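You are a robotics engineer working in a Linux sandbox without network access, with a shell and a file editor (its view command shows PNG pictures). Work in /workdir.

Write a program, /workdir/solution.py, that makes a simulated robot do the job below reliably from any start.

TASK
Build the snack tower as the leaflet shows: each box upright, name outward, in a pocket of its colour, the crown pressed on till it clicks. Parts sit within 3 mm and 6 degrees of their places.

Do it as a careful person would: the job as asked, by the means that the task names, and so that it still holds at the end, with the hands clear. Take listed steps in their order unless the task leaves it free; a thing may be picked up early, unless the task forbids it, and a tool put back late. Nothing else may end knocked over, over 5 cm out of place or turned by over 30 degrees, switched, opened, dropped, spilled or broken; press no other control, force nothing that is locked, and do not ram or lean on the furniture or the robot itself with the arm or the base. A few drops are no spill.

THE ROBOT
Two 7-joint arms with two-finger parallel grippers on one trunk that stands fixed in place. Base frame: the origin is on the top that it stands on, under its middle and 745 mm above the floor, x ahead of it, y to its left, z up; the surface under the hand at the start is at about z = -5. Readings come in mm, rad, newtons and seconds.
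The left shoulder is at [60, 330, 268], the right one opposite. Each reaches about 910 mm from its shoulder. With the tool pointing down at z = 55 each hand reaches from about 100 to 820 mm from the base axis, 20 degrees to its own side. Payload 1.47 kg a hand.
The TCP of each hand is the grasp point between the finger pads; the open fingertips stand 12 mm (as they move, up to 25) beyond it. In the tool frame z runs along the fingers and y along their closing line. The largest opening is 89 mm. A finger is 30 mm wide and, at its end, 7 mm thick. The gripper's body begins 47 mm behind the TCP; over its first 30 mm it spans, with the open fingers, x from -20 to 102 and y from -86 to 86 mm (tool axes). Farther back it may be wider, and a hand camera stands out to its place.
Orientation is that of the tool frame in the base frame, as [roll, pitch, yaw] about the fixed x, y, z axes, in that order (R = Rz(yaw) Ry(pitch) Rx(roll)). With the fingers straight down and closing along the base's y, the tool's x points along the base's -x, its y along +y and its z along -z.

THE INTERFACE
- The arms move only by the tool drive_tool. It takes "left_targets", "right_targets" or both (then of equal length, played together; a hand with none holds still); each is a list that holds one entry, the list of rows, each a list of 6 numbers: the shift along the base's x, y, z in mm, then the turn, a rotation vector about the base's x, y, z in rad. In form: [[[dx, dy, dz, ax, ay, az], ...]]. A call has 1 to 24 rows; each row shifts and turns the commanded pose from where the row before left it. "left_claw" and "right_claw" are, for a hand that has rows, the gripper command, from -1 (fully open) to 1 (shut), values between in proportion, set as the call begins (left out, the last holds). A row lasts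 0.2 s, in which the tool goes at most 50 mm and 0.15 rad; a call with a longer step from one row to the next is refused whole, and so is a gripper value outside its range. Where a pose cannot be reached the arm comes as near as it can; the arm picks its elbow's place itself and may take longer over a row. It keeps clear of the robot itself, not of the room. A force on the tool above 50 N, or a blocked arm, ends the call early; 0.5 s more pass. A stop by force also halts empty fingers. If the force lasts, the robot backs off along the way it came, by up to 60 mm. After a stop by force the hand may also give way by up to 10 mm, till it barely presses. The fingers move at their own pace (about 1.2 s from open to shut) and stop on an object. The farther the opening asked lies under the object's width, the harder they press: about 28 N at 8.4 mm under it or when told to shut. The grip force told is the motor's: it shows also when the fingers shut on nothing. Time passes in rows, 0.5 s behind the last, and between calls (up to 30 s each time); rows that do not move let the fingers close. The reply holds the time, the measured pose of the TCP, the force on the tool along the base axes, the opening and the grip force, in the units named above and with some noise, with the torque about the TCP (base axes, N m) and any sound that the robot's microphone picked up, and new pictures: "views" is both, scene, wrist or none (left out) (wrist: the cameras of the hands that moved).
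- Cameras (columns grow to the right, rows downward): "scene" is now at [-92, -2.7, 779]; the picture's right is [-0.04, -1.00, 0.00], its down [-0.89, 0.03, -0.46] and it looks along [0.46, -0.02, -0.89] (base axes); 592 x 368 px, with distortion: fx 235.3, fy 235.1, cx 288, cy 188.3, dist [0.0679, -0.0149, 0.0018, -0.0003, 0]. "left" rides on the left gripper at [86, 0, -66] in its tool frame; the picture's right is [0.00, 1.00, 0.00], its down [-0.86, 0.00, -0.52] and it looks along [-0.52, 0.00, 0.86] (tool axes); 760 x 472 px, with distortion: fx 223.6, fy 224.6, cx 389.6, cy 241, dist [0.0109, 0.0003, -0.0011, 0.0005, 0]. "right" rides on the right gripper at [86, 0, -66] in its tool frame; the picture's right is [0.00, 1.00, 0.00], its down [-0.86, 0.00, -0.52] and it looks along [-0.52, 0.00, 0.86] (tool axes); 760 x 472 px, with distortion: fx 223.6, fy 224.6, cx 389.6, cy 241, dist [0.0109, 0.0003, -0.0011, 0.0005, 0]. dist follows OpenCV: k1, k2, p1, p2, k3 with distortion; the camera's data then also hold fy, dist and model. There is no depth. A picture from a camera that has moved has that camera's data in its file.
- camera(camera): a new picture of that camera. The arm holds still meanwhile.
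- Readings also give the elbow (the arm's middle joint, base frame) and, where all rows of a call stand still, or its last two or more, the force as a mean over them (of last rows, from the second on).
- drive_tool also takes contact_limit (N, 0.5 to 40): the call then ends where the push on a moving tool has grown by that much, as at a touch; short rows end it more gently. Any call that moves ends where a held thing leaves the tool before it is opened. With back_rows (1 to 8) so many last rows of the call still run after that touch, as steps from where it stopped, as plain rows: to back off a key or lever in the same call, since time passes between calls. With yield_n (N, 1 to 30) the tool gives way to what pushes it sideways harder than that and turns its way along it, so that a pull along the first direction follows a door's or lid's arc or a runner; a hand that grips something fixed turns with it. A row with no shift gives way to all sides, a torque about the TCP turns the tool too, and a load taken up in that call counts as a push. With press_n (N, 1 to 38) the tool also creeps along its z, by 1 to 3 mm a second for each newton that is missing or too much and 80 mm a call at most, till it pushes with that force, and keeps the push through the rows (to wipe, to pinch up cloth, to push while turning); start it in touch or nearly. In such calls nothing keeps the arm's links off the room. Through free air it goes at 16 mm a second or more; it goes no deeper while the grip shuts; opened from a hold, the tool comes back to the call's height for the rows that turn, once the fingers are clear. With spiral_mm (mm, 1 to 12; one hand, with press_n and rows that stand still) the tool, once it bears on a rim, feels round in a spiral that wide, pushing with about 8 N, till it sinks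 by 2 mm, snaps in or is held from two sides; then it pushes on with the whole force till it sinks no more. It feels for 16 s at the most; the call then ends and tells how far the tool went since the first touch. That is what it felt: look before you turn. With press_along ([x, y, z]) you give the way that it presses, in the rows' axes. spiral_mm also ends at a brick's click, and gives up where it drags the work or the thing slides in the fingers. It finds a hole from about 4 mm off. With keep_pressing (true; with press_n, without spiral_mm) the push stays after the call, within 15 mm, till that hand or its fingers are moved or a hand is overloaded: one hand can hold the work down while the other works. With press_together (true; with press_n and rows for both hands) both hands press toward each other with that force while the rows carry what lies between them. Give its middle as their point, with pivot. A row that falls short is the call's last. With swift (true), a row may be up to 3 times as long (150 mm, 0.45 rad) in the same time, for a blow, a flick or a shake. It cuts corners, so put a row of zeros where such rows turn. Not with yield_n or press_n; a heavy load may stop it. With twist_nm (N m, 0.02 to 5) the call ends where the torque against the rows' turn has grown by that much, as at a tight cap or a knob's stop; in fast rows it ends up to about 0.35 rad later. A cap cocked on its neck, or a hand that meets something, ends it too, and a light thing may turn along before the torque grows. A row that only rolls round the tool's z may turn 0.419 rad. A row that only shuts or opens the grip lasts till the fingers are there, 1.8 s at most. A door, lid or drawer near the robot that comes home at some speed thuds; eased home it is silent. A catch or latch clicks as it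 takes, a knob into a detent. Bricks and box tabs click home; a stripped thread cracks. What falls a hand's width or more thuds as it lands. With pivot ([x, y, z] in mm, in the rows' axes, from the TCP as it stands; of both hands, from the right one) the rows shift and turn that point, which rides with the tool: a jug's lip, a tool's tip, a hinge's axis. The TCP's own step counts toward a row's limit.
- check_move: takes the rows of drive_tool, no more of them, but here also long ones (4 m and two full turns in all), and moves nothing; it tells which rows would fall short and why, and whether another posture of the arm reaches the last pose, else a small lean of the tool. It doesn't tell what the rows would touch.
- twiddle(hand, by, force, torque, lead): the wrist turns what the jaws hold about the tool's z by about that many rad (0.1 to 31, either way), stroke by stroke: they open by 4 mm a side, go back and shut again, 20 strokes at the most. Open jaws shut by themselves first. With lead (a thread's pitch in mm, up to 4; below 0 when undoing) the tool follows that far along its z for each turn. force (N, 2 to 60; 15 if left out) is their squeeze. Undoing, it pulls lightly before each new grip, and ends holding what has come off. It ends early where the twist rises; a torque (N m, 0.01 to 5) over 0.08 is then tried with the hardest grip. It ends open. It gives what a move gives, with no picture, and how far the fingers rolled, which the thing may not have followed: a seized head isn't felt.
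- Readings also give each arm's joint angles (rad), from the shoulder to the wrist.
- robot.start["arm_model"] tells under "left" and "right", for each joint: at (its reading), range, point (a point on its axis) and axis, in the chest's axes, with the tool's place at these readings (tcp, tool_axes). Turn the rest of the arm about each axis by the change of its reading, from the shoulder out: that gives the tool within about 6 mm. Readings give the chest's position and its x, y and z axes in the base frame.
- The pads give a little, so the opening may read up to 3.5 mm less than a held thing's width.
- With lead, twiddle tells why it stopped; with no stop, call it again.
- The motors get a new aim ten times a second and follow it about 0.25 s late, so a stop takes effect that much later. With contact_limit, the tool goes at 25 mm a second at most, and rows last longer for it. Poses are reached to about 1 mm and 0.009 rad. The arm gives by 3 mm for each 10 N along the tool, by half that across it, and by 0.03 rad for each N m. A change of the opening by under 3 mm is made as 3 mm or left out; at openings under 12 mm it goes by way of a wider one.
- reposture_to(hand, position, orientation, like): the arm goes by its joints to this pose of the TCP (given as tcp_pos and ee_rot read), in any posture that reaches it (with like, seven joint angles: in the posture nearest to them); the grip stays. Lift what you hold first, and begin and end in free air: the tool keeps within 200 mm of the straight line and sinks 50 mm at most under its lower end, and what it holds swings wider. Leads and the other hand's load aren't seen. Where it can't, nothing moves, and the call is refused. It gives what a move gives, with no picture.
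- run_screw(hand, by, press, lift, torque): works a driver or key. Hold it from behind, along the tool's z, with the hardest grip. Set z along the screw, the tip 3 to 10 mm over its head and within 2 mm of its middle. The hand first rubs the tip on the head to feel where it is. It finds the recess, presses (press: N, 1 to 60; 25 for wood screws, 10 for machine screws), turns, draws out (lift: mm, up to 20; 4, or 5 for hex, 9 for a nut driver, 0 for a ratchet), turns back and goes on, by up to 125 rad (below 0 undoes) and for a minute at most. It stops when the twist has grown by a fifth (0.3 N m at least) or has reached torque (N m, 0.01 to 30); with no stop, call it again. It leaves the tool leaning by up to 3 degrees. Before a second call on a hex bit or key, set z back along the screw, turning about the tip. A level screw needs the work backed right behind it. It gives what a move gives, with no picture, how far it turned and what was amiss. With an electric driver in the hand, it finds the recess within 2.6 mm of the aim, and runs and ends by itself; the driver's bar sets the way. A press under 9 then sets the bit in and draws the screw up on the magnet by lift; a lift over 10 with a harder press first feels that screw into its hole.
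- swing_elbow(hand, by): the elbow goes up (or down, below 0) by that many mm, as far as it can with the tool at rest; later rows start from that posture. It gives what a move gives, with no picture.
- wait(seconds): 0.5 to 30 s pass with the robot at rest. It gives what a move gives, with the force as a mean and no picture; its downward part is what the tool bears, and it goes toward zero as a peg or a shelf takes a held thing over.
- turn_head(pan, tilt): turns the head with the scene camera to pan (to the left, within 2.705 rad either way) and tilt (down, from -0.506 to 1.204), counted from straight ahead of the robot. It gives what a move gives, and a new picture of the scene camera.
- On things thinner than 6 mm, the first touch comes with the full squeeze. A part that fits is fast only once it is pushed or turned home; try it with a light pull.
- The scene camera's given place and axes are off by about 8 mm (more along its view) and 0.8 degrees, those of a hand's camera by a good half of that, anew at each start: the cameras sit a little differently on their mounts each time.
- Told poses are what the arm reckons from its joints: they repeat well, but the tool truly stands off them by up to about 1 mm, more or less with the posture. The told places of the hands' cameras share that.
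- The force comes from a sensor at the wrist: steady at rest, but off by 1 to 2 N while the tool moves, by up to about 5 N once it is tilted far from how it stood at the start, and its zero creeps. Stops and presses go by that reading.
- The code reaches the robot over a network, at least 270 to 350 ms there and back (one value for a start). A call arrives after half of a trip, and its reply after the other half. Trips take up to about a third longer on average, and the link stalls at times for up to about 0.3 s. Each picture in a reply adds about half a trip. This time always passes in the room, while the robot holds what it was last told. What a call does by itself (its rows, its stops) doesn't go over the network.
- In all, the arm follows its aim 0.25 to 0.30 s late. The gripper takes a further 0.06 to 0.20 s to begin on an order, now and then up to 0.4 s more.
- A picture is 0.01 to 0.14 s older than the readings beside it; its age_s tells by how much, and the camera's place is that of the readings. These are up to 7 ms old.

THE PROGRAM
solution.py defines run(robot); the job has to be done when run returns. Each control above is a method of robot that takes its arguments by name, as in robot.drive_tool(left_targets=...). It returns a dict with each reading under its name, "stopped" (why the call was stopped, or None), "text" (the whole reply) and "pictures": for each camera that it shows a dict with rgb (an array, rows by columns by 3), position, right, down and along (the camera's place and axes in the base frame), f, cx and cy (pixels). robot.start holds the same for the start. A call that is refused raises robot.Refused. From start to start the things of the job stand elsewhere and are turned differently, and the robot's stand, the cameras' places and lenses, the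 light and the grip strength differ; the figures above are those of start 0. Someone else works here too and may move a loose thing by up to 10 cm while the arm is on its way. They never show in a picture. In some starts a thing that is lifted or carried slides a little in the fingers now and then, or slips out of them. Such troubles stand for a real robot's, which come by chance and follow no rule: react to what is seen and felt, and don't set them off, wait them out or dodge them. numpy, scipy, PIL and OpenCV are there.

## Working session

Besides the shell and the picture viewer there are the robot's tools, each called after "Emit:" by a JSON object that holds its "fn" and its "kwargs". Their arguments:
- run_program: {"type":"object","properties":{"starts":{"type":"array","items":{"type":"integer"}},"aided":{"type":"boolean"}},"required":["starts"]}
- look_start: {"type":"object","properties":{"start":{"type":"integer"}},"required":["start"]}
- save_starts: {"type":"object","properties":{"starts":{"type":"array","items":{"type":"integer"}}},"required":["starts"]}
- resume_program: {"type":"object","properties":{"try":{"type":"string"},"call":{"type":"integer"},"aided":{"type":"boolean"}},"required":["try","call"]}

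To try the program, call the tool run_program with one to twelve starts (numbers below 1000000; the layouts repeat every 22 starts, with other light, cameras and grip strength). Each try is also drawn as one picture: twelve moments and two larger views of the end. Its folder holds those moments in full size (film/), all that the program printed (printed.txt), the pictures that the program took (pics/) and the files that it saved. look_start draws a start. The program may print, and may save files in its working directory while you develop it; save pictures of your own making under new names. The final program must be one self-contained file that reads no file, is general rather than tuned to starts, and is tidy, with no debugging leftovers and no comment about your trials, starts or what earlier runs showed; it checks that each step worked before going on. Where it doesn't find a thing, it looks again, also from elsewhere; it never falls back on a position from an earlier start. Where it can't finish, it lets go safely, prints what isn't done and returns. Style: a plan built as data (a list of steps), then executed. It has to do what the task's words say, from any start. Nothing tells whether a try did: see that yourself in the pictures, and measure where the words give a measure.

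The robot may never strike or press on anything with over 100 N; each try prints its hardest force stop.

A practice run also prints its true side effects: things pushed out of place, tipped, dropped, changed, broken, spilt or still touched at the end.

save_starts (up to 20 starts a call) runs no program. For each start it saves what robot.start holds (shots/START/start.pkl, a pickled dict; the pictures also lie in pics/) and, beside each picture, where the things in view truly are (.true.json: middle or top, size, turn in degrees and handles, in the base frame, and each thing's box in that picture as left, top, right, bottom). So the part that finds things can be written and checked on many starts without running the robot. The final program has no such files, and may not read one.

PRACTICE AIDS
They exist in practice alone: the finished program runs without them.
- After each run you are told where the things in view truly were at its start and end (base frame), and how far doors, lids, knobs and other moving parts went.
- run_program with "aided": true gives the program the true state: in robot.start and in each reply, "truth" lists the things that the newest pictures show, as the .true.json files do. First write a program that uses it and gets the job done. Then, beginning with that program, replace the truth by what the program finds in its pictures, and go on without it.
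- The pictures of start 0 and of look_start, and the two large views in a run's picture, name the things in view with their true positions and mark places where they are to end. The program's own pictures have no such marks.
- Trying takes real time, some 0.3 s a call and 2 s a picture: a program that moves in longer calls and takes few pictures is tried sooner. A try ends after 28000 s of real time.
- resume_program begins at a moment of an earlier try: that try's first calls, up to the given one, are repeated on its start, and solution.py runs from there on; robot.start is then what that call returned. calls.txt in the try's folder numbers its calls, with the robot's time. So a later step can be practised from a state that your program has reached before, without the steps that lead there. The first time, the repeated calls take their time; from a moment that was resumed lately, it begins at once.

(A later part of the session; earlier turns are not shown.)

```bash
cd /workdir && cat src/25* src/30* src/35* src/37* src/40*
```

```text
# ---------------------------------------------------------------- the robot's build

SIDES = ("left", "right")
SHOULDERS = {"left": np.array([60.0, 330, 268]), "right": np.array([60.0, -330, 268])}
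SIGNS = {"left": np.array([-1, 1, -1, 1, -1, 1, -1]), "right": np.ones(7)}
UPPER_ARM, FOREARM, WRIST = np.array([[52.5, 0, 293], [-77.5, 0, 342.5], [-76, 0, 246.8]])
JOINT_RANGE = np.array([[-2.9, -1.95, -2.9, 0.55, -2.9, -1.55, -2.9],
                        [2.9, 2.0, 2.9, 3.08, 2.9, 3.0, 2.9]])
DOWN = turn(1, np.pi)


def arm_at(side, joints):
    """The tool's pose and the balls (x, y, z, radius) that fill the arm, for joint angles."""
    q = np.moveaxis(joints * SIGNS[side], -1, 0)
    shoulder = frame(SHOULDERS[side], turn(2, q[0]) @ turn(1, q[1]))
    upper = shoulder @ spin(q[2])
    fore = upper @ frame(UPPER_ARM, turn(1, q[3]))
    wrist = fore @ frame(FOREARM, turn(2, q[4]) @ turn(1, q[5]))
    centres = np.concatenate([
        carried(shoulder, [(0, 65 * SIGNS[side][0], 0), (0, 35 * SIGNS[side][0], 75)]),
        carried(upper, [(0, 0, 150), (20, 0, 225), UPPER_ARM]),
        carried(fore, [(-65, 0, 60), (-77, 0, 130), (-77, 0, 200), (-77, 0, 270), FOREARM]),
        carried(wrist, [(-76, 0, 0), (-76, 0, 55)])], -2)
    radii = np.broadcast_to([75, 70, 65, 70, 75, 65, 55, 62, 68, 65, 55, 45], centres.shape[:-1])
    return wrist @ frame(WRIST, turn(2, q[6] - np.pi)), np.append(centres, radii[..., None], -1)


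def postures_for(side, tool, q7):
    """The joint angles that give a tool pose, for each angle of the last joint that allows it."""
    wrist = tool[:3, :3] @ turn(2, np.pi - q7)
    span = tool[:3, 3] - wrist @ WRIST - SHOULDERS[side]
    a, b = length(UPPER_ARM), length(FOREARM)
    bend = np.arctan2(UPPER_ARM[0], UPPER_ARM[2]) - np.arctan2(FOREARM[0], FOREARM[2])
    with np.errstate(invalid="ignore", divide="ignore"):
        q4 = np.arccos((length(span) ** 2 - a * a - b * b) / (2 * a * b)) + bend
        in_fore, in_wrist = turn(1, -q4) @ UPPER_ARM + FOREARM, np.einsum("nji,nj->ni", wrist, span)
        q5 = np.arcsin(-in_wrist[:, 1] / in_fore[:, 0])
        q6 = (np.arctan2(in_fore[:, 0] * np.cos(q5), in_fore[:, 2])
              - np.arctan2(in_wrist[:, 0], in_wrist[:, 2]) + np.pi) % (2 * np.pi) - np.pi
        upper = wrist @ turn(1, -q6) @ turn(2, -q5) @ turn(1, -q4)
        sign = np.where(upper[:, 2, 0] > 0, -1, 1)
        q = np.c_[np.arctan2(sign * upper[:, 1, 2], sign * upper[:, 0, 2]),
                  sign * np.arccos(upper[:, 2, 2]),
                  np.arctan2(sign * upper[:, 2, 1], -sign * upper[:, 2, 0]), q4, q5, q6, q7]
        return q[((q > JOINT_RANGE[0]) & (q < JOINT_RANGE[1])).all(1)] * SIGNS[side]


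def joints_for(side, tool, near=None):
    """Joint angles for a tool pose: elbow up, or nearest to those given; None if out of reach."""
    best, spans = (np.zeros(7), (2.89, 0.03)) if near is None else (near, (0.7, 0.01))
    for span in spans:
        q = postures_for(side, tool, best[6] * SIGNS[side][6] + np.linspace(-span, span, 161))
        if not len(q):
            return None
        best = q[np.argmin(q[:, 2] ** 2 + 2 * q[:, 4] ** 2 if near is None else length(q - near))]
    return best


@lru_cache(maxsize=None)
def hand_balls(gap):
    """Balls (x, y, z, radius) that fill the hand at an opening, in the tool's frame."""
    tip, half = tip_reach(gap), gap / 2
    joint = np.array([0, half + 12, tip - 47])
    knuckle = np.array([0, np.interp(gap, (0, 45, 89), (44, 65, 79)),
                        np.interp(gap, (0, 45, 89), (-43, -51, -68))])
    jaw = [(lattice((-11.5, -4, 4, 11.5), [half + 3.5], [tip - 3.5]), 3.7),
           (lattice((-9, 0, 9), [half + 6.5], tip - np.array([15, 24, 33, 42])), 6.7),
           (joint + np.linspace(0, 1, 5)[:, None] * (knuckle - joint), 9.5)]
    parts = jaw + [(centres * (1, -1, 1), radius) for centres, radius in jaw] + [
        (lattice((-12, 10), (-41, -20, 0, 20, 41), [-59]), 13),
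        (lattice([0], (-24, 0, 24), (-82, -110)), 31), (lattice([0], (-14, 14), (-138, -165)), 40),
        (np.array([(-40, 0, -90), (-40, 0, -108)]), 21), (np.array([(88, 0, -80)]), 24),
        (np.array([(60, 0, -102)]), 12)]
    return np.concatenate([np.c_[centres, np.full(len(centres), radius)] for centres, radius in parts])


def carried_balls(pose, balls):
    centres = carried(pose, balls[:, :3])
    return np.append(centres, np.broadcast_to(balls[:, 3:], centres.shape[:-1] + (1,)), -1)


def robot_balls(side, joints):
    """Balls that fill an arm and its open hand."""
    tool, balls = arm_at(side, joints)
    return np.r_[balls, carried_balls(tool, lattice((-20, 60), (-45, 45), (-90, -15), [50]))]


def gap_between(balls, others):
    balls = balls.reshape(-1, 1, 4)
    return (length(balls[..., :3] - others[:, :3]) - balls[..., 3] - others[:, 3]).min()


def trunk_points():
    """Points on the parts of the robot that never move: the arms' columns and the head's stand."""
    column, stand = Shape(pitch=6), Shape(pitch=6)
    column.lathe([(64, 0), (66, 50), (66, 320)], ANY)
    stand.lathe([(52, 0), (52, 90)], ANY)
    stand.block((-115, -35, 82), (78, 35, 108), ANY)
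    stand.block((-42, -20, 108), (28, 20, 800), ANY)
    points = stand.patches[:, :3] - 0.17 * np.maximum(stand.patches[:, 2:3] - 108, 0) * X
    return np.concatenate([points] + [column.patches[:, :3] + shoulder * (1, 1, 0)
                                      for shoulder in SHOULDERS.values()])


TRUNK = cKDTree(trunk_points())
TRUNK_BALLS = np.r_[lattice([60], (-330, 330), np.arange(0, 290, 40), [52]),
                    lattice([0], [0], (20, 60), [48]), lattice((-80, -30, 10, 50), [0], [95], [32]),
                    [(10 - 0.17 * z, 0, z, 26) for z in range(130, 500, 35)]]


# ---------------------------------------------------------------- pictures

HUES = {WOOD: (24, 45, 0.18), YELLOW: (45, 85, 0.22), GREEN: (85, 175, 0.07),
        LILAC: (245, 280, 0.1), VIOLET: (280, 306, 0.1), PINK: (325, 378, 0.085),
        MAGENTA: (306, 340, 0.19)}


class Lens:
    """What is learnt about one hand camera: how it sits on its mount and what white looks like."""

    def __init__(self):
        self.error = np.zeros(6)
        self.mount = np.eye(4)
        self.white = np.ones(3, np.float32)

    def shift(self, step):
        self.error = self.error + step
        self.mount = nudged(np.eye(4), self.error)

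    def balance(self, views):
        colours = np.concatenate([cv2.blur(view.rgb, (3, 3))[::4, ::4].reshape(-1, 3)
                                  for view in views]).astype(np.float32)
        colours = colours[(colours.max(1) < 248) & (colours.min(1) > 0.45 * np.percentile(colours, 90))]
        self.white = np.median(colours / colours[:, 1:2], 0)


class View:
    """One picture of a hand camera, with the hand and the arms as they stood."""

    def __init__(self, picture, lens, tool, gap, balls):
        axes = np.array([picture[name] for name in ("right", "down", "along")], float).T
        self.told = frame(picture["position"], Rotation.from_matrix(axes).as_matrix())
        self.focal = np.array([picture["f"], picture.get("fy", picture["f"])], float)
        self.centre = np.array([picture["cx"], picture["cy"]]) - 0.5
        self.distortion = np.array(picture.get("dist", np.zeros(5)), float)
        self.rgb = np.ascontiguousarray(picture["rgb"], np.uint8)
        self.size = np.array(self.rgb.shape[1::-1])
        self.lens, self.tool, self.balls = lens, tool, balls
        self.gap, self.hand = gap, hand_shape(round(gap))

    @property
    def eye(self):
        return self.told @ self.lens.mount

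    def project(self, points):
        """Pixels and depths of points."""
        eye = self.eye
        local = (points - eye[:3, 3]) @ eye[:3, :3]
        depth = np.maximum(local[..., 2], 1e-3)
        x, y = (local[..., 0] / depth).clip(-3, 3), (local[..., 1] / depth).clip(-3, 3)
        k1, k2, p1, p2, k3 = self.distortion
        square = np.minimum(x * x + y * y, 5)
        scale = 1 + square * (k1 + square * (k2 + square * k3)) + 2 * (p1 * y + p2 * x)
        bent = np.stack([x * scale + p2 * square, y * scale + p1 * square], -1)
        return bent * self.focal + self.centre, depth

    def shows(self, points, bodies):
        """Which points are in the picture and hidden by neither the robot nor the bodies."""
        pixels, _ = self.project(points)
        shown = ((pixels > 6) & (pixels < self.size - 7)).all(1)
        eye = self.eye[:3, 3]
        rays, centres = points - eye, self.balls[:, :3] - eye
        ahead = np.clip(unit(rays) @ centres.T, 0, length(rays)[:, None])
        shown &= ((centres ** 2).sum(1) - 2 * ahead * (unit(rays) @ centres.T) + ahead ** 2
                  > self.balls[:, 3] ** 2).all(1)
        for shape, pose, grown in [(self.hand, self.tool, 0.7)] + bodies:
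            if shown.any():
                back = inverse(pose)
                shown[shown] = ~shape.hides(carried(back, points[shown]), carried(back, eye), grown)
        return shown

    @cached_property
    def light(self):
        """The picture in proportion to the light, where a blurred edge keeps its place."""
        return self.rgb.astype(np.float32) ** 2 / 255

    @cached_property
    def labels(self):
        """The colour class of each pixel."""
        image = cv2.GaussianBlur(self.rgb.astype(np.float32), (0, 0), 0.8)
        burnt = image > 251
        image /= self.lens.white
        image = np.where(burnt, image.max(2, keepdims=True), image)
        red, green, blue = cv2.split(np.log(image + 8))
        chroma, hue = cv2.cartToPolar(red - (green + blue) / 2, 0.866 * (green - blue),
                                      angleInDegrees=True)
        labels = np.where(chroma < 0.16, PALE, OTHER).astype(np.uint8)
        for label, (first, last, least) in HUES.items():
            labels[((hue - first) % 360 < last - first) & (chroma > least)] = label
        labels[burnt.any(2) & np.isin(labels, (PALE, OTHER, GREEN))] = GLARE
        columns, rows = self.size // 6
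        pixels = lattice(spread(rows, 1), spread(columns, 1))[:, ::-1] * self.size
        rays = np.c_[(pixels - self.centre) / self.focal, np.ones(len(pixels))]
        sinking = np.maximum(-rotated(self.eye, rays)[:, 2], 0.3)
        shown = self.shows(carried(self.eye, rays * (0.8 * self.eye[2, 3] / sinking)[:, None]), [])
        return labels * cv2.resize(shown.reshape(rows, columns).astype(np.uint8), tuple(self.size))

    def read(self, image, points):
        """The values that an image of this view has at points."""
        pixels = (self.project(points)[0] + 0.5).astype(int).clip(0, self.size - 1)
        return image[pixels[..., 1], pixels[..., 0]]

    def blank(self, labels, shape, pose):
        """Marks as unseen the pixels whose colour the shape accounts for."""
        pixels, depth = self.project(carried(pose, shape.patches[:, :3]))
        inside = ((pixels > 0) & (pixels < self.size - 1)).all(1)
        for colour in set(shape.patches[inside, 6].astype(int)) - {PALE, LABEL, BARE, ANY}:
            own = inside & (shape.patches[:, 6] == colour)
            brush = min(int((shape.pitch / 2 + 2) * self.focal[0] / depth[own].mean()), 20) + 2
            dots = np.rint(pixels[own]).astype(int)
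            low, high = np.maximum(dots.min(0) - brush, 0), dots.max(0) + brush + 1
            window = labels[low[1]:high[1], low[0]:high[0]]
            cover = np.zeros_like(window)
            cover[tuple((dots - low).T[::-1])] = 1
            cover = cv2.dilate(cover, np.ones((2 * brush + 1,) * 2, np.uint8))
            window[(cover > 0) & (AGREEMENT[colour, window] > 0)] = UNSEEN


class EdgeSearch:
    """The steps in colour that lie across a shape's edges, near where a pose puts them."""

    def __init__(self, view, shape, pose, reach, bodies):
        eye = view.eye
        points = carried(pose, shape.edges[:, :3])
        ways, edge_on, averted = (rotated(pose, shape.edges[:, k:k + 3]) for k in (3, 6, 9))
        sight = unit(points - eye[:3, 3])
        keep = abs((sight * edge_on).sum(1)) <= 0.044 * length(np.cross(sight, ways))
        keep &= (abs((sight * ways).sum(1)) < 0.97) & ((sight * averted).sum(1) >= 0)
        keep[keep] = view.shows(points[keep], [(shape, pose, -0.2)] + bodies)
        self.points, ways = points[keep], ways[keep]
        self.count = len(ways)
        if not self.count:
            return
        pixels, depth = view.project(self.points)
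        motion = view.project(self.points[:, None] + 0.01 * np.eye(3))[0] - pixels[:, None]
        along = unit(np.einsum("ni,nij->nj", ways, motion))
        across = along[:, ::-1] * (-1, 1)
        self.slopes = 100 * np.einsum("nij,nj->ni", motion, across)
        self.half = int(np.clip(reach * view.focal[0] / np.median(depth), 2, 40) * 2) + 4
        offsets = np.arange(-self.half - 2, self.half + 3) / 2
        profile = 0
        for aside in (-1, 0, 1):
            track = (pixels + aside * along)[:, None] + offsets[:, None] * across[:, None]
            profile += cv2.remap(view.light, track.astype(np.float32), None, cv2.INTER_CUBIC,
                                 borderMode=cv2.BORDER_REPLICATE) / 3
        profile = cv2.GaussianBlur(profile, (7, 1), 1.1)
        change = length(profile[:, 2:] - profile[:, :-2])
        before, here, after = change[:, :-2], change[:, 1:-1], change[:, 2:]
        contrast = here / (2 * profile[:, 2:-2].mean(2) + 20)
        self.strength = (here > before) * (here >= after) * ((contrast - 0.02) / 0.06).clip(0, 1)
        self.places = offsets[2:-2] + (after - before) / 4 / np.maximum(
            2 * here - before - after, 1e-3)
        self.pixels, self.across = pixels, across

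    def jacobian(self, origin):
        """Pixels across each edge for a twist of the shape about the origin."""
        return np.c_[self.slopes, np.cross(self.points - origin, self.slopes)]

    def votes(self, shifts, blur):
        """How many edge points meet a step, for each row of shifts."""
        bell = np.exp(-0.5 * (np.arange(-12, 13) / 2 / blur) ** 2)
        wide = np.pad(self.strength, ((0, 0), (13, 13)))
        near = (np.lib.stride_tricks.sliding_window_view(wide, 25, 1) * bell).max(2)
        index = np.rint(2 * shifts + self.half + 1).clip(0, near.shape[1] - 1).astype(int)
        return near[np.arange(self.count), index].sum(-1)

    def nearest(self, shift, blur):
        """Place and weight of the likeliest step for each edge point after a shift."""
        weights = self.strength * np.exp(-0.5 * ((self.places - shift[:, None]) / blur) ** 2)
        best = np.arange(self.count), weights.argmax(1)
        return self.places[best], weights[best]


Fit = namedtuple("Fit", "pose support count")


def fit_edges(views, shape, pose, freedom, bodies=()):
    """The pose that lays the shape's edges on those seen.

    The rows of freedom are the twists by which the pose may well be off.
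    """
    freedom = freedom[length(freedom) > 0]
    corners = rotated(pose, shape.edges[::5, :3])[:, None]
    doubt = length(freedom[:, :3] + np.cross(freedom[:, 3:], corners)).max()
    total, support, count = np.zeros(len(freedom)), 0.0, 0
    for reach, scales in ((2.5 * doubt, (1, 0.6, 0.3, 0.15)), (2, ())):
        now = nudged(pose, total @ freedom)
        searches = [EdgeSearch(view, shape, now, reach, list(bodies)) for view in views]
        searches = [search for search in searches if search.count]
        count = sum(search.count for search in searches)
        if count < 8:
            return Fit(pose, 0.0, count)
        slopes = [search.jacobian(now[:3, 3]) @ freedom.T for search in searches]
        best = 0 * total[None]
        for scale in scales:
            tries = np.r_[best, CHANCE.normal(CHANCE.choice(best, 700), scale)]
            votes = sum(search.votes(tries @ slope.T, np.clip(scale * search.half / 16, 0.7, 3))
                        for search, slope in zip(searches, slopes))
            best = tries[np.argsort(0.006 * (tries ** 2).sum(1) - votes / count)[:8]]
        step, matrix = best[0], np.concatenate(slopes)
        for blur in (1.5, 1.2, 1, 0.8, 0.8):
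            places, weights = np.concatenate(
                [search.nearest(slope @ step, blur) for search, slope in zip(searches, slopes)], 1)
            weighted = matrix.T * weights
            step = np.linalg.solve(weighted @ matrix + np.eye(len(step)), weighted @ places - total)
        total, support = total + step, weights.mean()
    return Fit(nudged(pose, total @ freedom), support, count)


def loose(sideways, turning, upward=0.0, leaning=0.0):
    """The freedom of a thing that stands: mm sideways and upward, degrees otherwise."""
    return np.diag([sideways, sideways, upward, leaning * DEG, leaning * DEG, turning * DEG])



def play_in_hand(tool, pose, swivel):
    """The freedom of a thing between the fingers, where it may also swivel by some degrees."""
    axes, lever = tool[:3, :3].T, pose[:3, 3] - carried(tool, 15 * Z)
    twists = np.r_[np.c_[axes, 0 * axes], np.c_[np.cross(axes, lever), axes] * DEG]
    return twists * np.array([1.2, 0.1 * swivel, 1.5, 0.3 * swivel, 3, swivel])[:, None]

Sighting = namedtuple("Sighting", "view index points pixels search weights")


def finger_view(views):
    """A view in the tool's frame in which all but the camera's own fingers is washed out."""
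    view = copy(views[0])
    view.light = sum(each.light for each in views) / len(views)
    view.told = np.mean([inverse(each.tool) @ each.told for each in views], 0)
    view.tool, view.hand, view.balls = np.eye(4), Shape(), np.zeros((0, 4))
    return view


def sighting_of(view, index, shape, pose, freedom, bodies, trust):
    """Where one view shows a shape's edge points, or None; trust is in mm."""
    fit = fit_edges([view], shape, pose, freedom, bodies)
    search = EdgeSearch(view, shape, fit.pose, 1, bodies)
    if fit.support < 0.5 or search.count < 30:
        return None
    places, weights = search.nearest(np.zeros(search.count), 0.8)
    weights /= (trust * (length(search.slopes) + 1)) ** 2 * np.sqrt(search.count)
    return Sighting(view, index, carried(inverse(fit.pose), search.points),
                    search.pixels + places[:, None] * search.across, search, weights)


def adjust(sightings, lenses, poses):
    """Sets the lenses' mounts, and returns the poses on the table, that suit all sightings.

    A sighting without an index is one of the camera's own fingers.
    """
    size = 6 * len(lenses) + 1 + 3 * len(poses)
    stiffness = np.full(size, 0.05)
    stiffness[:6 * len(lenses)] = np.tile([6, 6, 8, DEG, DEG, DEG], len(lenses)) ** -2
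    for tolerance in (20, 8, 4, 2, 1.5, 1.5):
        matrix, pull = np.diag(stiffness), np.zeros(size)
        pull[:6 * len(lenses)] = -np.concatenate([lens.error for lens in lenses])
        pull *= stiffness
        for view, index, points, pixels, search, weights in sightings:
            pose, eye = view.tool if index is None else poses[index], view.eye
            misses = ((pixels - view.project(carried(pose, points))[0]) * search.across).sum(1)
            rows, first = np.zeros((len(points), size)), 6 * lenses.index(view.lens)
            rows[:, first:first + 6] = -search.jacobian(eye[:3, 3]) @ np.kron(np.eye(2), eye[:3, :3])
            if index is not None:
                first = 6 * len(lenses) + 3 * index
                rows[:, [first, first + 1, first + 2, -1]] = (
                    search.jacobian(pose[:3, 3])[:, [0, 1, 5, 2]] * (1, 1, DEG, 1))
            weighted = rows.T * weights / (1 + (misses / tolerance) ** 2) ** 2
            matrix += weighted @ rows
            pull += weighted @ misses
        step = np.linalg.solve(matrix, pull)
        for lens, change in zip(lenses, step[:6 * len(lenses)].reshape(-1, 6)):
            lens.shift(change)
        poses = [nudged(pose, (x, y, step[-1], 0, 0, yaw * DEG))
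                 for pose, (x, y, yaw) in zip(poses, step[6 * len(lenses):-1].reshape(-1, 3))]
    return poses


def agreement_table():
    """How well each colour seen (column) bears out each colour expected (row)."""
    table = np.full((ANY + 1, ANY + 1), -0.4)
    white = [PALE, GLARE]
    table[:, white] = -0.8
    np.fill_diagonal(table, 1)
    table[[PALE, LABEL]], table[[BARE, ANY]], table[:, UNSEEN] = -0.6, 0, 0
    for expected, seen, value in (
            (PALE, white, 0.1), (LABEL, white, 0.3), (GOLD, YELLOW, 1), (GOLD, [WOOD, GLARE], 0.1),
            (GOLD, PALE, -0.3), (BARE, WOOD, -2), (LILAC, VIOLET, 0.5), (LILAC, GLARE, -0.4),
            (VIOLET, LILAC, 0.3), (PINK, [MAGENTA, GLARE], 0), (MAGENTA, PINK, 0.5),
            (WOOD, PINK, 0.1)):
        table[expected, seen] = value
    return table


AGREEMENT = agreement_table()
Match = namedtuple("Match", "gain quality weight")


def colour_match(pictures, patches, poses, agreement=AGREEMENT, bodies=None):
    """How well labelled views (view, labels) bear out the patches at each of the poses.

    If bodies are given, the patches that they hide are left out.
    """
    points, areas = carried(poses, patches[:, :3]), rotated(poses, patches[:, 3:6])
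    colours = patches[:, 6].astype(int)
    gain, most = np.zeros((2,) + poses.shape[:-2])
    for view, labels in pictures:
        rays = view.eye[:3, 3] - points
        pixels = np.maximum((areas * rays).sum(-1), 0) / length(rays) ** 3 * view.focal.prod()
        if bodies is not None:
            pixels[pixels > 0] *= view.shows((points + unit(areas))[pixels > 0], bodies)
        seen = view.read(labels, points)
        gain += (pixels * agreement[colours, seen]).sum(-1)
        most += (pixels * agreement.max(1)[colours] * (seen != UNSEEN)).sum(-1)
    return Match(gain, gain / (most + 20), most)


def thinned(patches, count):
    """So many of the patches, standing for them all."""
    patches = CHANCE.permutation(patches[patches[:, 6] != ANY])
    patches[:, 3:6] *= max(1, len(patches) / count)
    return patches[:count]


def fit_colours(pictures, shape, pose, freedom, scales=(1, 0.5, 0.25, 0.1)):
    """The pose near the given one whose colours explain most of the pictures."""
    for scale in scales:
        steps = scale * CHANCE.normal(size=(120, len(freedom)))
        steps[0] = 0
        poses = nudged(pose, steps @ freedom)
        patches = thinned(shape.patches, round(120 / scale ** 0.6))
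        pose = poses[colour_match(pictures, patches, poses).gain.argmax()]
    return pose


def colour_guesses(pictures, shape, rest, spots, count):
    """Likely poses of a shape that rests in a given way at one of the spots, turned anyhow."""
    patches = thinned(shape.patches[~np.isin(shape.patches[:, 6], (PALE, LABEL))], 400)
    turned = spin(CHANCE.uniform(0, 2 * np.pi, len(patches))) @ rest
    patches = np.c_[carried(turned, patches[:, None, :3])[:, 0],
                    rotated(turned, patches[:, None, 3:6])[:, 0], patches[:, 6]]
    patches = patches[patches[:, 5] > -0.1]
    lenient = np.where(AGREEMENT < -1, AGREEMENT, AGREEMENT.clip(0))
    for share, kept in ((16, max(300, len(spots) // 12)), (120, None)):
        match = colour_match(pictures, patches[:share], frame(spots), lenient)
        spots = spots[np.argsort(-match.gain / (match.weight + 0.1 * match.weight.max() + 1e-9))[:kept]]
    guesses = []
    while len(spots) and len(guesses) < count:
        poses = frame(spots[0], turn(2, np.arange(0, 360, 7.5) * DEG)) @ rest
        for scales in ((1, 0.5), (0.5, 0.2)):
            pose = poses[colour_match(pictures, thinned(shape.patches, 400), poses).gain.argmax()]
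            pose = fit_colours(pictures, shape, pose, loose(8, 12), scales)
            poses[:, :3, 3] = pose[:3, 3]
        guesses.append(pose)
        spots = spots[length(spots - spots[0]) > 32]
    return guesses



# ---------------------------------------------------------------- the parts and how to hold them

Grip = namedtuple("Grip", "tool width cost")


def grips_at(centre, headings, width, cost=0.0, depth=11, most=180):
    """Grips whose fingertips reach so deep past a point of a part, tilted up to so many degrees.

    At heading 0 the fingers close along the part's y.
    """
    tilts = [tilt for tilt in range(-165, 181, 15) if abs(tilt) <= most]
    return [Grip(frame(centre, turn(2, heading) @ turn(1, tilt) @ turn(2, flip) @ DOWN)
                 @ frame((depth - tip_reach(width)) * Z), width, cost)
            for heading, tilt, flip in lattice(headings, tilts, (0, 180)) * DEG]


def box_grips(height):
    grips = []
    for level, extra in ((height - 15, 0), (height / 2, 3), (20, 5)):
        for aside in (0, -1, 1):
            grips += grips_at((12 * aside, 0, level), [0], 18, extra + 3 * abs(aside))
            grips += grips_at((0, 5 * aside, level), [90], 42, extra + 1 + abs(aside))
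    return grips


def hoop_grips(radius, top, bow):
    """By the bow, best with the camera over the ring, or else by the band."""
    grips = (grips_at((0, -radius - 12, bow), [90], 2 * bow, 0, 0.27 * bow, 0)
             + grips_at((0, -radius - 12, 1.15 * bow), [90], 2 * bow, 3, 6, 45))
    return ([grip._replace(cost=grip.cost + 6 * (grip.tool[1, 0] < 0)) for grip in grips]
            + [grip for heading in range(45, 316, 30) for grip in grips_at(
                turn(2, heading * DEG) @ (0, 0.5 - radius, top - 3), [heading], 4, 8, 8, 30)])


class Kind:
    """A kind of part.

    usual: how well its colours and its edges match in a good sighting.
    squeeze: by how much the fingers are told to close past its width.
    sinks: how far it goes down into its seat from where it could first touch.
    swivel: by how many degrees it may turn about the fingers; 0 if they square it up.
    play: by how much its pose may be off when it is looked at again.
    rests: the ways, other than upright, in which it can lie on the table.
    twins: the turns that leave its outline, but not its colours, as they are.
    plain_radius: within this radius, its colours are the same for all twins.
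    vague_turns: turns about its axis that only its edges tell apart.
    """

    def __init__(self, name, shape, usual, grips=(), squeeze=9, sinks=17, swivel=1.5, count=1,
                 play=loose(2, 4, 1.2), rests=(), twins=(np.eye(4),), plain_radius=0, vague_turns=()):
        self.name, self.shape, self.count, self.grips = name, shape, count, grips
        self.usual_quality, self.usual_support = usual
        self.squeeze, self.sinks, self.swivel, self.play = squeeze, sinks, swivel, play
        self.twins, self.vague_turns = np.array(twins), np.array(vague_turns) * DEG
        self.telling_patches = shape.patches[length(shape.patches[:, :2]) >= plain_radius]
        self.rests = [np.eye(4)]
        for axis, degrees in rests:
            rotation = turn(axis, degrees * DEG)
            points = shape.points @ rotation.T
            self.rests.append(frame(-np.r_[points[:, :2].mean(0), points[:, 2].min()], rotation))


def box_kind(name, colour, height, quality):
    return Kind(name, box_shape(colour, height), (quality, 0.75), box_grips(height), squeeze=5,
                swivel=0, count=4, rests=[(0, 90), (0, -90), (1, 90), (1, -90), (0, 180)],
                twins=spin([0, np.pi]), vague_turns=(-30, -15, 15, 30))


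def hoop_kind(name, radius, bow, sinks):
    return Kind(name, hoop_shape(radius, 17.8, bow), (0.75, 0.8), hoop_grips(radius, 17.8, bow),
                sinks=sinks, play=loose(2, 0, 1.2), twins=spin(np.arange(0, 360, 1.5) * DEG),
                plain_radius=radius + 1)


ALL_ROUND = range(0, 180, 15)
KINDS = {kind.name: kind for kind in (
    Kind("base", base_shape(), (0.5, 0.85), grips_at((0, 0, 26), (0, 90), 14, 0, 6, 30),
         twins=spin([0, np.pi / 4])),
    Kind("tier", tier_shape(), (0.4, 0.82), grips_at((0, 0, 54), ALL_ROUND, 24),
         rests=[(0, 132)], vague_turns=range(15, 90, 15)),
    hoop_kind("large hoop", 84.2, 26, 60), hoop_kind("small hoop", 55.7, 20, 49),
    Kind("drum", drum_shape(), (0.85, 0.78), grips_at((0, 0, 60), ALL_ROUND, 56),
         rests=[(0, 90)], vague_turns=range(15, 90, 15)),
    box_kind("yellow box", YELLOW, 75, 0.8), box_kind("green box", GREEN, 75, 0.7),
    box_kind("purple box", LILAC, 62, 0.7),
    Kind("crown", crown_shape(), (0.9, 0.8), grips_at((0, 0, 18), ALL_ROUND, 38), sinks=11,
         rests=[(0, 90), (0, 180)]),
    Kind("holder", holder_shape(), (0.8, 0.8)),
    Kind("topper", topper_shape(), (0.6, 0.7), grips_at((0, -0.6, 69), [0], 5, most=90),
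         play=loose(1, 4, 0.5, 1.5), rests=[(0, 90), (0, -90)], twins=spin([0, np.pi])))}
```

```bash
cd /workdir && cat src/48* src/50*
```

```text
def stereo_points(first, second):
    """Points on the well textured surfaces that two views side by side both show."""
    way = second.eye[:3, 3] - first.eye[:3, 3]
    if length(way) < 20:
        return np.zeros((0, 3))
    down = unit(np.cross(first.eye[:3, 2], way))
    axes = np.array([unit(way), down, np.cross(unit(way), down)])
    (width, height), focal, margin = first.size, first.focal[0], 96
    pixels = lattice(np.arange(height), np.arange(-margin, width))[:, ::-1] - first.centre
    rays = (np.c_[pixels / focal, np.ones(len(pixels))] @ axes).reshape(height, -1, 3)
    images, seen = [], []
    for view in (first, second):
        source = view.project(view.eye[:3, 3] + rays)[0].astype(np.float32)
        images.append(cv2.remap(cv2.GaussianBlur(view.rgb, (0, 0), 0.7), source, None, cv2.INTER_LINEAR))
        seen.append(cv2.remap(view.labels, source, None, cv2.INTER_NEAREST) != UNSEEN)
    matcher = cv2.StereoSGBM_create(0, margin, 5, P1=400, P2=1600, disp12MaxDiff=1,
                                    uniquenessRatio=20, speckleWindowSize=40, speckleRange=1)
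    disparity = matcher.compute(*images) / 16
    texture = abs(cv2.Sobel(images[0], cv2.CV_32F, 1, 0)).max(2)
    good = (disparity > 9) & seen[0] & (texture > 60)
    return first.eye[:3, 3] + rays[good] * (focal * length(way) / disparity[good])[:, None]


def survey_points(views, table):
    """Points on all that stands about: raised ones that two pairs of views agree on, and
    flat ones where the table is covered by something coloured."""
    clouds = [stereo_points(*pair) for pair in zip(views[::2], views[1::2])]
    clouds = [gridded(cloud[cloud[:, 2] > table + 35], 4) for cloud in clouds]
    raised = np.concatenate(clouds)
    raised = raised[sum(cKDTree(cloud).query(raised)[0] < 10 for cloud in clouds) >= 2]
    flat = lattice(np.arange(-100, 800, 8), np.arange(-800, 800, 8), [table + 10])
    labels = np.array([view.read(view.labels, flat) for view in views])
    coloured = (~np.isin(labels, (UNSEEN, PALE, GLARE))).sum(0)
    return np.r_[raised, flat[coloured > 0.7 * (labels != UNSEEN).sum(0) + 0.5]]


def solid_clutter(points, table):
    """The points that lie in large patches, drawn out into posts somewhat taller than they."""
    points = points[cKDTree(points).query(points, [6])[0][:, 0] < 14]
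    cells = tuple((points[:, :2] / 14 + 100).astype(int).clip(0, 199).T)
    covered = np.zeros((200, 200), np.uint8)
    covered[cells] = 1
    _, patches, sizes, _ = cv2.connectedComponentsWithStats(covered)
    points = points[sizes[patches[cells], cv2.CC_STAT_AREA] > 22]
    posts = [np.c_[points[:, :2], table + share * (points[:, 2] - table)]
             for share in np.linspace(0.05, 1.25, 25)]
    return gridded(np.concatenate(posts), 10)

# ---------------------------------------------------------------- what stands where

class Thing:
    """A part: where it is (None: not known), and the part and seat that it has been fitted to."""

    def __init__(self, kind):
        self.kind, self.name, self.shape = kind, kind.name, kind.shape
        self.pose = self.last_place = self.parent = self.seat = None
        self.faced = False


Finding = namedtuple("Finding", "merit pose quality support weight count")


class Scene:
    """What the program knows of the table."""

    def __init__(self):
        self.table, self.tower_in_doubt = 0.0, False
        self.things = [Thing(kind) for kind in KINDS.values() for _ in range(kind.count)]
        self.clutter = cKDTree(lattice(np.arange(150, 900, 30), np.arange(-900, 900, 30), [200]))
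        self.table_spots = np.zeros((0, 3))

    def named(self, name):
        return [thing for thing in self.things if thing.name == name]

    def the(self, name):
        return self.named(name)[0]

    def known(self, but=()):
        return [thing for thing in self.things if thing.pose is not None and thing not in but]

    def bodies(self, but=()):
        return [(thing.shape, thing.pose, 1.0) for thing in self.known(but)]

    def points(self, but=()):
        return np.concatenate([np.zeros((0, 3))] + [carried(thing.pose, thing.shape.points)
                                                    for thing in self.known(but)])

    def move(self, thing, pose):
        """Notes a new pose; what has been fitted to the thing goes along."""
        for other in self.known():
            if other.parent is thing:
                self.move(other, pose @ inverse(thing.pose) @ other.pose)
        thing.pose, thing.last_place = pose, pose[:3, 3]

    def forget(self, thing):
        """Notes that a thing is not where it was; the tower is later sought as a whole."""
        if thing.name == "base" or any(other.parent is thing for other in self.things):
            self.tower_in_doubt = True
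        else:
            thing.pose = thing.parent = thing.seat = None

    def family(self, thing):
        """The thing and all that has been fitted to it."""
        return [thing] + [part for other in self.things if other.parent is thing
                          for part in self.family(other)]

    def outline(self, thing):
        family = self.family(thing)
        return Assembly(family) if family[1:] else thing.shape

    def unexplained(self, views, but=()):
        """The views with their labels, less the pixels that the known things account for."""
        pictures = [(view, view.labels.copy()) for view in views]
        for view, labels in pictures:
            for thing in self.known(but):
                view.blank(labels, thing.shape, thing.pose)
        return pictures

    def shown_match(self, thing, pictures, pose):
        """How well the colours match on those patches of the thing that nothing hides."""
        shape, bodies = self.outline(thing), self.bodies(self.family(thing))
        alone = shape is thing.shape
        if not (alone and thing.name in ("base", "tier")):
            bodies.append((shape, pose, -1.0))
        match = colour_match(pictures, thinned(shape.patches, 500 if alone else 3000), pose,
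                             bodies=bodies)
        return match._replace(quality=match.quality / (thing.kind.usual_quality if alone else 0.8))

    def judge(self, thing, pictures, pose, freedom):
        """Fits the thing near a pose; a merit above 1 means that it is there."""
        views = [view for view, _ in pictures]
        fit = fit_edges(views, self.outline(thing), pose, freedom, self.bodies(self.family(thing)))
        match = self.shown_match(thing, pictures, fit.pose)
        support = fit.support / thing.kind.usual_support if fit.count > 14 else 0.7 * (match.quality > 0.4)
        return Finding(0.6 * match.quality + support, fit.pose, match.quality, support, match.weight,
                       fit.count)

    def track(self, thing, views, freedom=None, facing=False):
        """Fits the thing anew near its known pose; False if the views show that it is not there."""
        pictures = [(view, view.labels) for view in views]
        freedom = thing.kind.play if freedom is None else freedom
        finding = self.judge(thing, pictures, thing.pose, freedom)
        if finding.weight < 60 and finding.count < 20:
            return True
        if finding.merit < 1.1 and finding.support < 0.9:
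            pose = fit_colours(self.unexplained(views, self.family(thing)), self.outline(thing),
                               thing.pose, 3 * freedom)
            other = self.judge(thing, pictures, pose, freedom)
            finding = other if other.merit > finding.merit + 0.15 and other.count > 14 else finding
        if finding.merit > 0.8:
            self.move(thing, self.face(thing, pictures, finding.pose) if facing else finding.pose)
        return finding.merit > 0.8

    def track_in_hand(self, thing, view, held):
        """The thing's pose in the tool's frame, or None.

        The grip narrows the small hoop and the boxes; of a box, only the edges from finger
        to finger are used, and only a clear shift counts.
        """
        self.move(thing, view.tool @ held)
        if thing.name == "small hoop" and view.gap > 20:
            thing.shape = thing.shape.narrowed(view.gap / 40.4)
        if not thing.kind.swivel:
            thing.shape = thing.shape.edges_along(held[1, :3])
        found = self.track(thing, [view], play_in_hand(view.tool, thing.pose, thing.kind.swivel))
        thing.shape, seen = thing.kind.shape, inverse(view.tool) @ thing.pose
        if not found:
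            return None
        return held if not thing.kind.swivel and is_near(held, seen, 1.6, 1.5) else seen

    def review(self, view, but):
        """Forgets the loose things under the camera that are gone; tells whether there are any."""
        gone = []
        for thing in self.known(but):
            if thing.parent is None and unit(view.eye[:3, 3] - thing.pose[:3, 3])[2] > 0.72:
                match = self.shown_match(thing, [(view, view.labels)], thing.pose)
                if match.weight > 250 and match.quality < 0.3 and not self.track(thing, [view]):
                    gone.append(thing)
        for thing in gone:
            self.forget(thing)
        return bool(gone)

    def settle(self, thing, seat):
        """Notes whether the thing, as last seen, is in the seat."""
        seated = is_near(thing.pose, self.seat_pose(seat), 5, 10)
        thing.parent, thing.seat = (self.the(seat.step.on), seat) if seated else (None, None)

    def find_tower(self, views):
        """Finds the base, with all that is on it, near where it was."""
        base = self.the("base")
        if self.track(base, views, loose(2, 2, 1)):
            return True
        skin, whole, was = Shape(), self.outline(base), base.pose
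        points = carried(was, whole.patches[:, :3] + unit(whole.patches[:, 3:6]))
        bodies = self.bodies([base])
        skin.patches = whole.patches[np.any([view.shows(points, bodies) for view in views], 0)]
        pictures = self.unexplained(views, self.family(base))
        for guess in colour_guesses(pictures, skin, np.eye(4), self.spots(was[:3, 3]), 3):
            poses = guess @ spin(np.radians(QUARTERS))
            gains = colour_match(pictures, skin.patches, poses).gain
            self.move(base, poses[np.argmax(gains * (1 + 0.01 * poses[:, :, 0] @ was[:, 0]))])
            if self.track(base, views, loose(3, 4)):
                return True
        self.move(base, was)
        return False

    def check_seats(self, under, views):
        """Looks at a part and those fitted to it; returns the ones that are out of their seats."""
        parts = [thing for thing in self.family(under) if thing.seat and under in (thing, thing.parent)]
        for thing in parts:
            found = self.track(thing, views, loose(1.5, 3, 1.5, 0.7), len(thing.kind.twins) == 2)
            if not found:
                self.forget(thing)
            elif not self.family(thing)[1:]:
                self.settle(thing, thing.seat)
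        return [thing for thing in parts if thing.seat is None]

    def face(self, thing, pictures, pose):
        """Chooses among the poses that share one outline; notes whether the choice was clear."""
        poses = pose @ thing.kind.twins
        gains = colour_match(pictures, thing.kind.telling_patches, poses,
                             bodies=self.bodies([thing])).gain
        clear = len(gains) == 1 or gains.max() - max(np.median(gains), 0) > 20
        if thing.faced and not clear:
            return pose
        thing.faced = clear
        return poses[gains.argmax()]

    def seek(self, thing, pictures, spots, rests, count, freedom):
        """Findings of the thing, resting in one of these ways at one of the spots; best first."""
        findings = []
        for rest in rests:
            for pose in colour_guesses(pictures, thing.shape, rest, spots, count):
                first = self.judge(thing, pictures, pose, freedom)
                if first.merit > 0.6 and first.weight > 25:
                    tries = [nudged(first.pose, np.r_[0, 0, 0, angle * first.pose[:3, 2]])
                             for angle in thing.kind.vague_turns]
                    first = max([first] + [self.judge(thing, pictures, other, loose(2, 5))
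                                           for other in tries], key=lambda each: each.merit)
                    thing.faced = False
                    pose = self.face(thing, pictures, first.pose)
                    findings.append(self.judge(thing, pictures, pose, freedom / 2))
        return sorted(findings, key=lambda finding: -finding.merit)

    def detect(self, name, views, spots, rests=(np.eye(4),), freedom=loose(2, 3)):
        """Looks for the unknown things of a kind, resting in one of these ways at the spots."""
        missing = [thing for thing in self.named(name) if thing.pose is None]
        while missing:
            pictures = self.unexplained(views)
            findings = self.seek(missing[0], pictures, spots, rests, len(missing) + 3, freedom)
            taken = []
            for finding in findings:
                if missing and finding.merit * min(1, finding.weight / 60) > 1.1 and all(
                        apart(finding.pose, pose)[0] > 25 for pose in taken):
                    thing = missing.pop()
                    thing.faced = False
                    self.move(thing, self.face(thing, pictures, finding.pose))
                    taken.append(finding.pose)
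            if not taken:
                break

    def free_seats(self, step):
        taken = [thing.seat for thing in self.things]
        return [Seat(step, turned) for turned in step.turns if Seat(step, turned) not in taken]

    def find_in_seats(self, thing, views):
        pictures, tower = self.unexplained(views), [part.name for part in self.family(self.the("base"))]
        for step in PLAN:
            for seat in self.free_seats(step) if step.part == thing.name and step.on in tower else ():
                finding = self.judge(thing, pictures, self.seat_pose(seat), loose(1.5, 3, 1.5))
                if finding.merit > 1.1 and finding.weight > 60 and finding.quality > 0.3:
                    self.move(thing, self.face(thing, pictures, finding.pose))
                    return self.settle(thing, seat)

    def search(self, thing, views, spots):
        """Looks for a lost thing in its seats, then standing and lying at any of the spots."""
        self.find_in_seats(thing, views)
        if thing.pose is None and thing.name == "topper":
            holder = self.the("holder")
            if holder.pose is not None and not self.track(holder, views):
                self.forget(holder)
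            self.detect("holder", views, spots)
            self.find_topper(views)
        else:
            self.detect(thing.name, views, spots)
        if thing.pose is None and thing.kind.rests[1:]:
            self.detect(thing.name, views, spots, thing.kind.rests[1:])

    def calibrate(self, views):
        """Learns the cameras' mounts and the table's height from the base and the tier."""
        things = [thing for thing in self.known() if thing.name in ("base", "tier")]
        lenses = list(dict.fromkeys(view.lens for view in views))
        for doubt in (6, 3, 1):
            sightings = [sighting_of(view, index, thing.shape, thing.pose, loose(doubt, doubt, doubt),
                                     self.bodies([thing]), 0.5)
                         for view in views for index, thing in enumerate(things)]
            for lens in lenses if doubt < 6 else ():
                view = finger_view([view for view in views if view.lens is lens])
                sightings.append(sighting_of(view, None, fingertip_shape(), view.tool,
                                             loose(1, 0, 2 * doubt), [], 0.1))
            poses = adjust(list(filter(None, sightings)), lenses, [thing.pose for thing in things])
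            for thing, pose in zip(things, poses):
                self.move(thing, pose)
                self.table = pose[2, 3]

    def refine(self, views):
        """Calibrates with all the views and fits the parts on the table anew."""
        self.calibrate(views)
        self.forget(self.the("topper"))
        for thing in self.known():
            self.move(thing, frame((self.table - thing.pose[2, 3]) * Z) @ thing.pose)
            self.track(thing, views, facing=True)
        self.find_topper(views)

    def read_survey(self, views):
        """Finds the parts and the clutter in pairs of views; False if even the base is missing."""
        for lens in {view.lens for view in views}:
            lens.balance([view for view in views if view.lens is lens])
        base, pictures = self.the("base"), self.unexplained(views[::2])
        pose = max(colour_guesses(pictures, base.shape, np.eye(4), self.spots(), 4),
                   key=lambda pose: colour_match(pictures, base.shape.patches, pose).gain)
        self.move(base, pose)
        self.calibrate(views)
        base.pose = None
        for name in KINDS:
            if name != "topper":
                self.detect(name, views[::2], self.spots())
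            if base.pose is None:
                return False
            if name == "tier":
                self.calibrate(views)
        self.refine(views)
        points = survey_points(views, self.table)
        robot = np.concatenate([view.balls for view in views[::2]])
        for centre in np.unique(robot, axis=0):
            points = points[length(points - centre[:3]) > centre[3] + 25]
        ours = cKDTree(np.r_[self.points(), TRUNK.data])
        self.clutter = cKDTree(solid_clutter(points[ours.query(points)[0] > 25], self.table))
        self.map_table()
        return True

    def map_table(self):
        """Notes the spots that are surely on the table: those between the parts and the arms."""
        hull = Delaunay(np.r_[self.points()[::20], list(SHOULDERS.values())][:, :2])
        spots = self.spots()
        self.table_spots = spots[hull.find_simplex(spots[:, :2]) >= 0]

    def seat_pose(self, seat):
        step, degrees = seat
        front = self.the(step.facing).pose[:3, 0]
        heading = np.arctan2(front[1], front[0]) + degrees * DEG
        return (frame(self.the(step.on).pose[:3, 3], turn(2, heading))
                @ frame((0, -step.radius, step.height)))

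    def spots(self, near=None):
        spots = lattice(np.arange(-100, 850, 12), np.arange(-850, 750, 12), [self.table])
        return spots if near is None else spots[length((spots - near)[:, :2]) < 220]

    def find_topper(self, views):
        """Looks for the topper in its holder."""
        topper, holder = self.the("topper"), self.the("holder")
        if holder.pose is not None:
            pictures = self.unexplained(views, [topper])
            poses = holder.pose @ frame(12 * Z, turn(2, np.arange(0, 360, 10) * DEG))
            gains = colour_match(pictures, topper.shape.patches, poses).gain
            finding = max((self.judge(topper, pictures, pose, loose(0.5, 5, 0, 2))
                           for pose in poses[np.argsort(-gains)[:4]]), key=lambda each: each.merit)
            if finding.merit > 1:
                topper.faced = False
                self.move(topper, self.face(topper, pictures, finding.pose))
```

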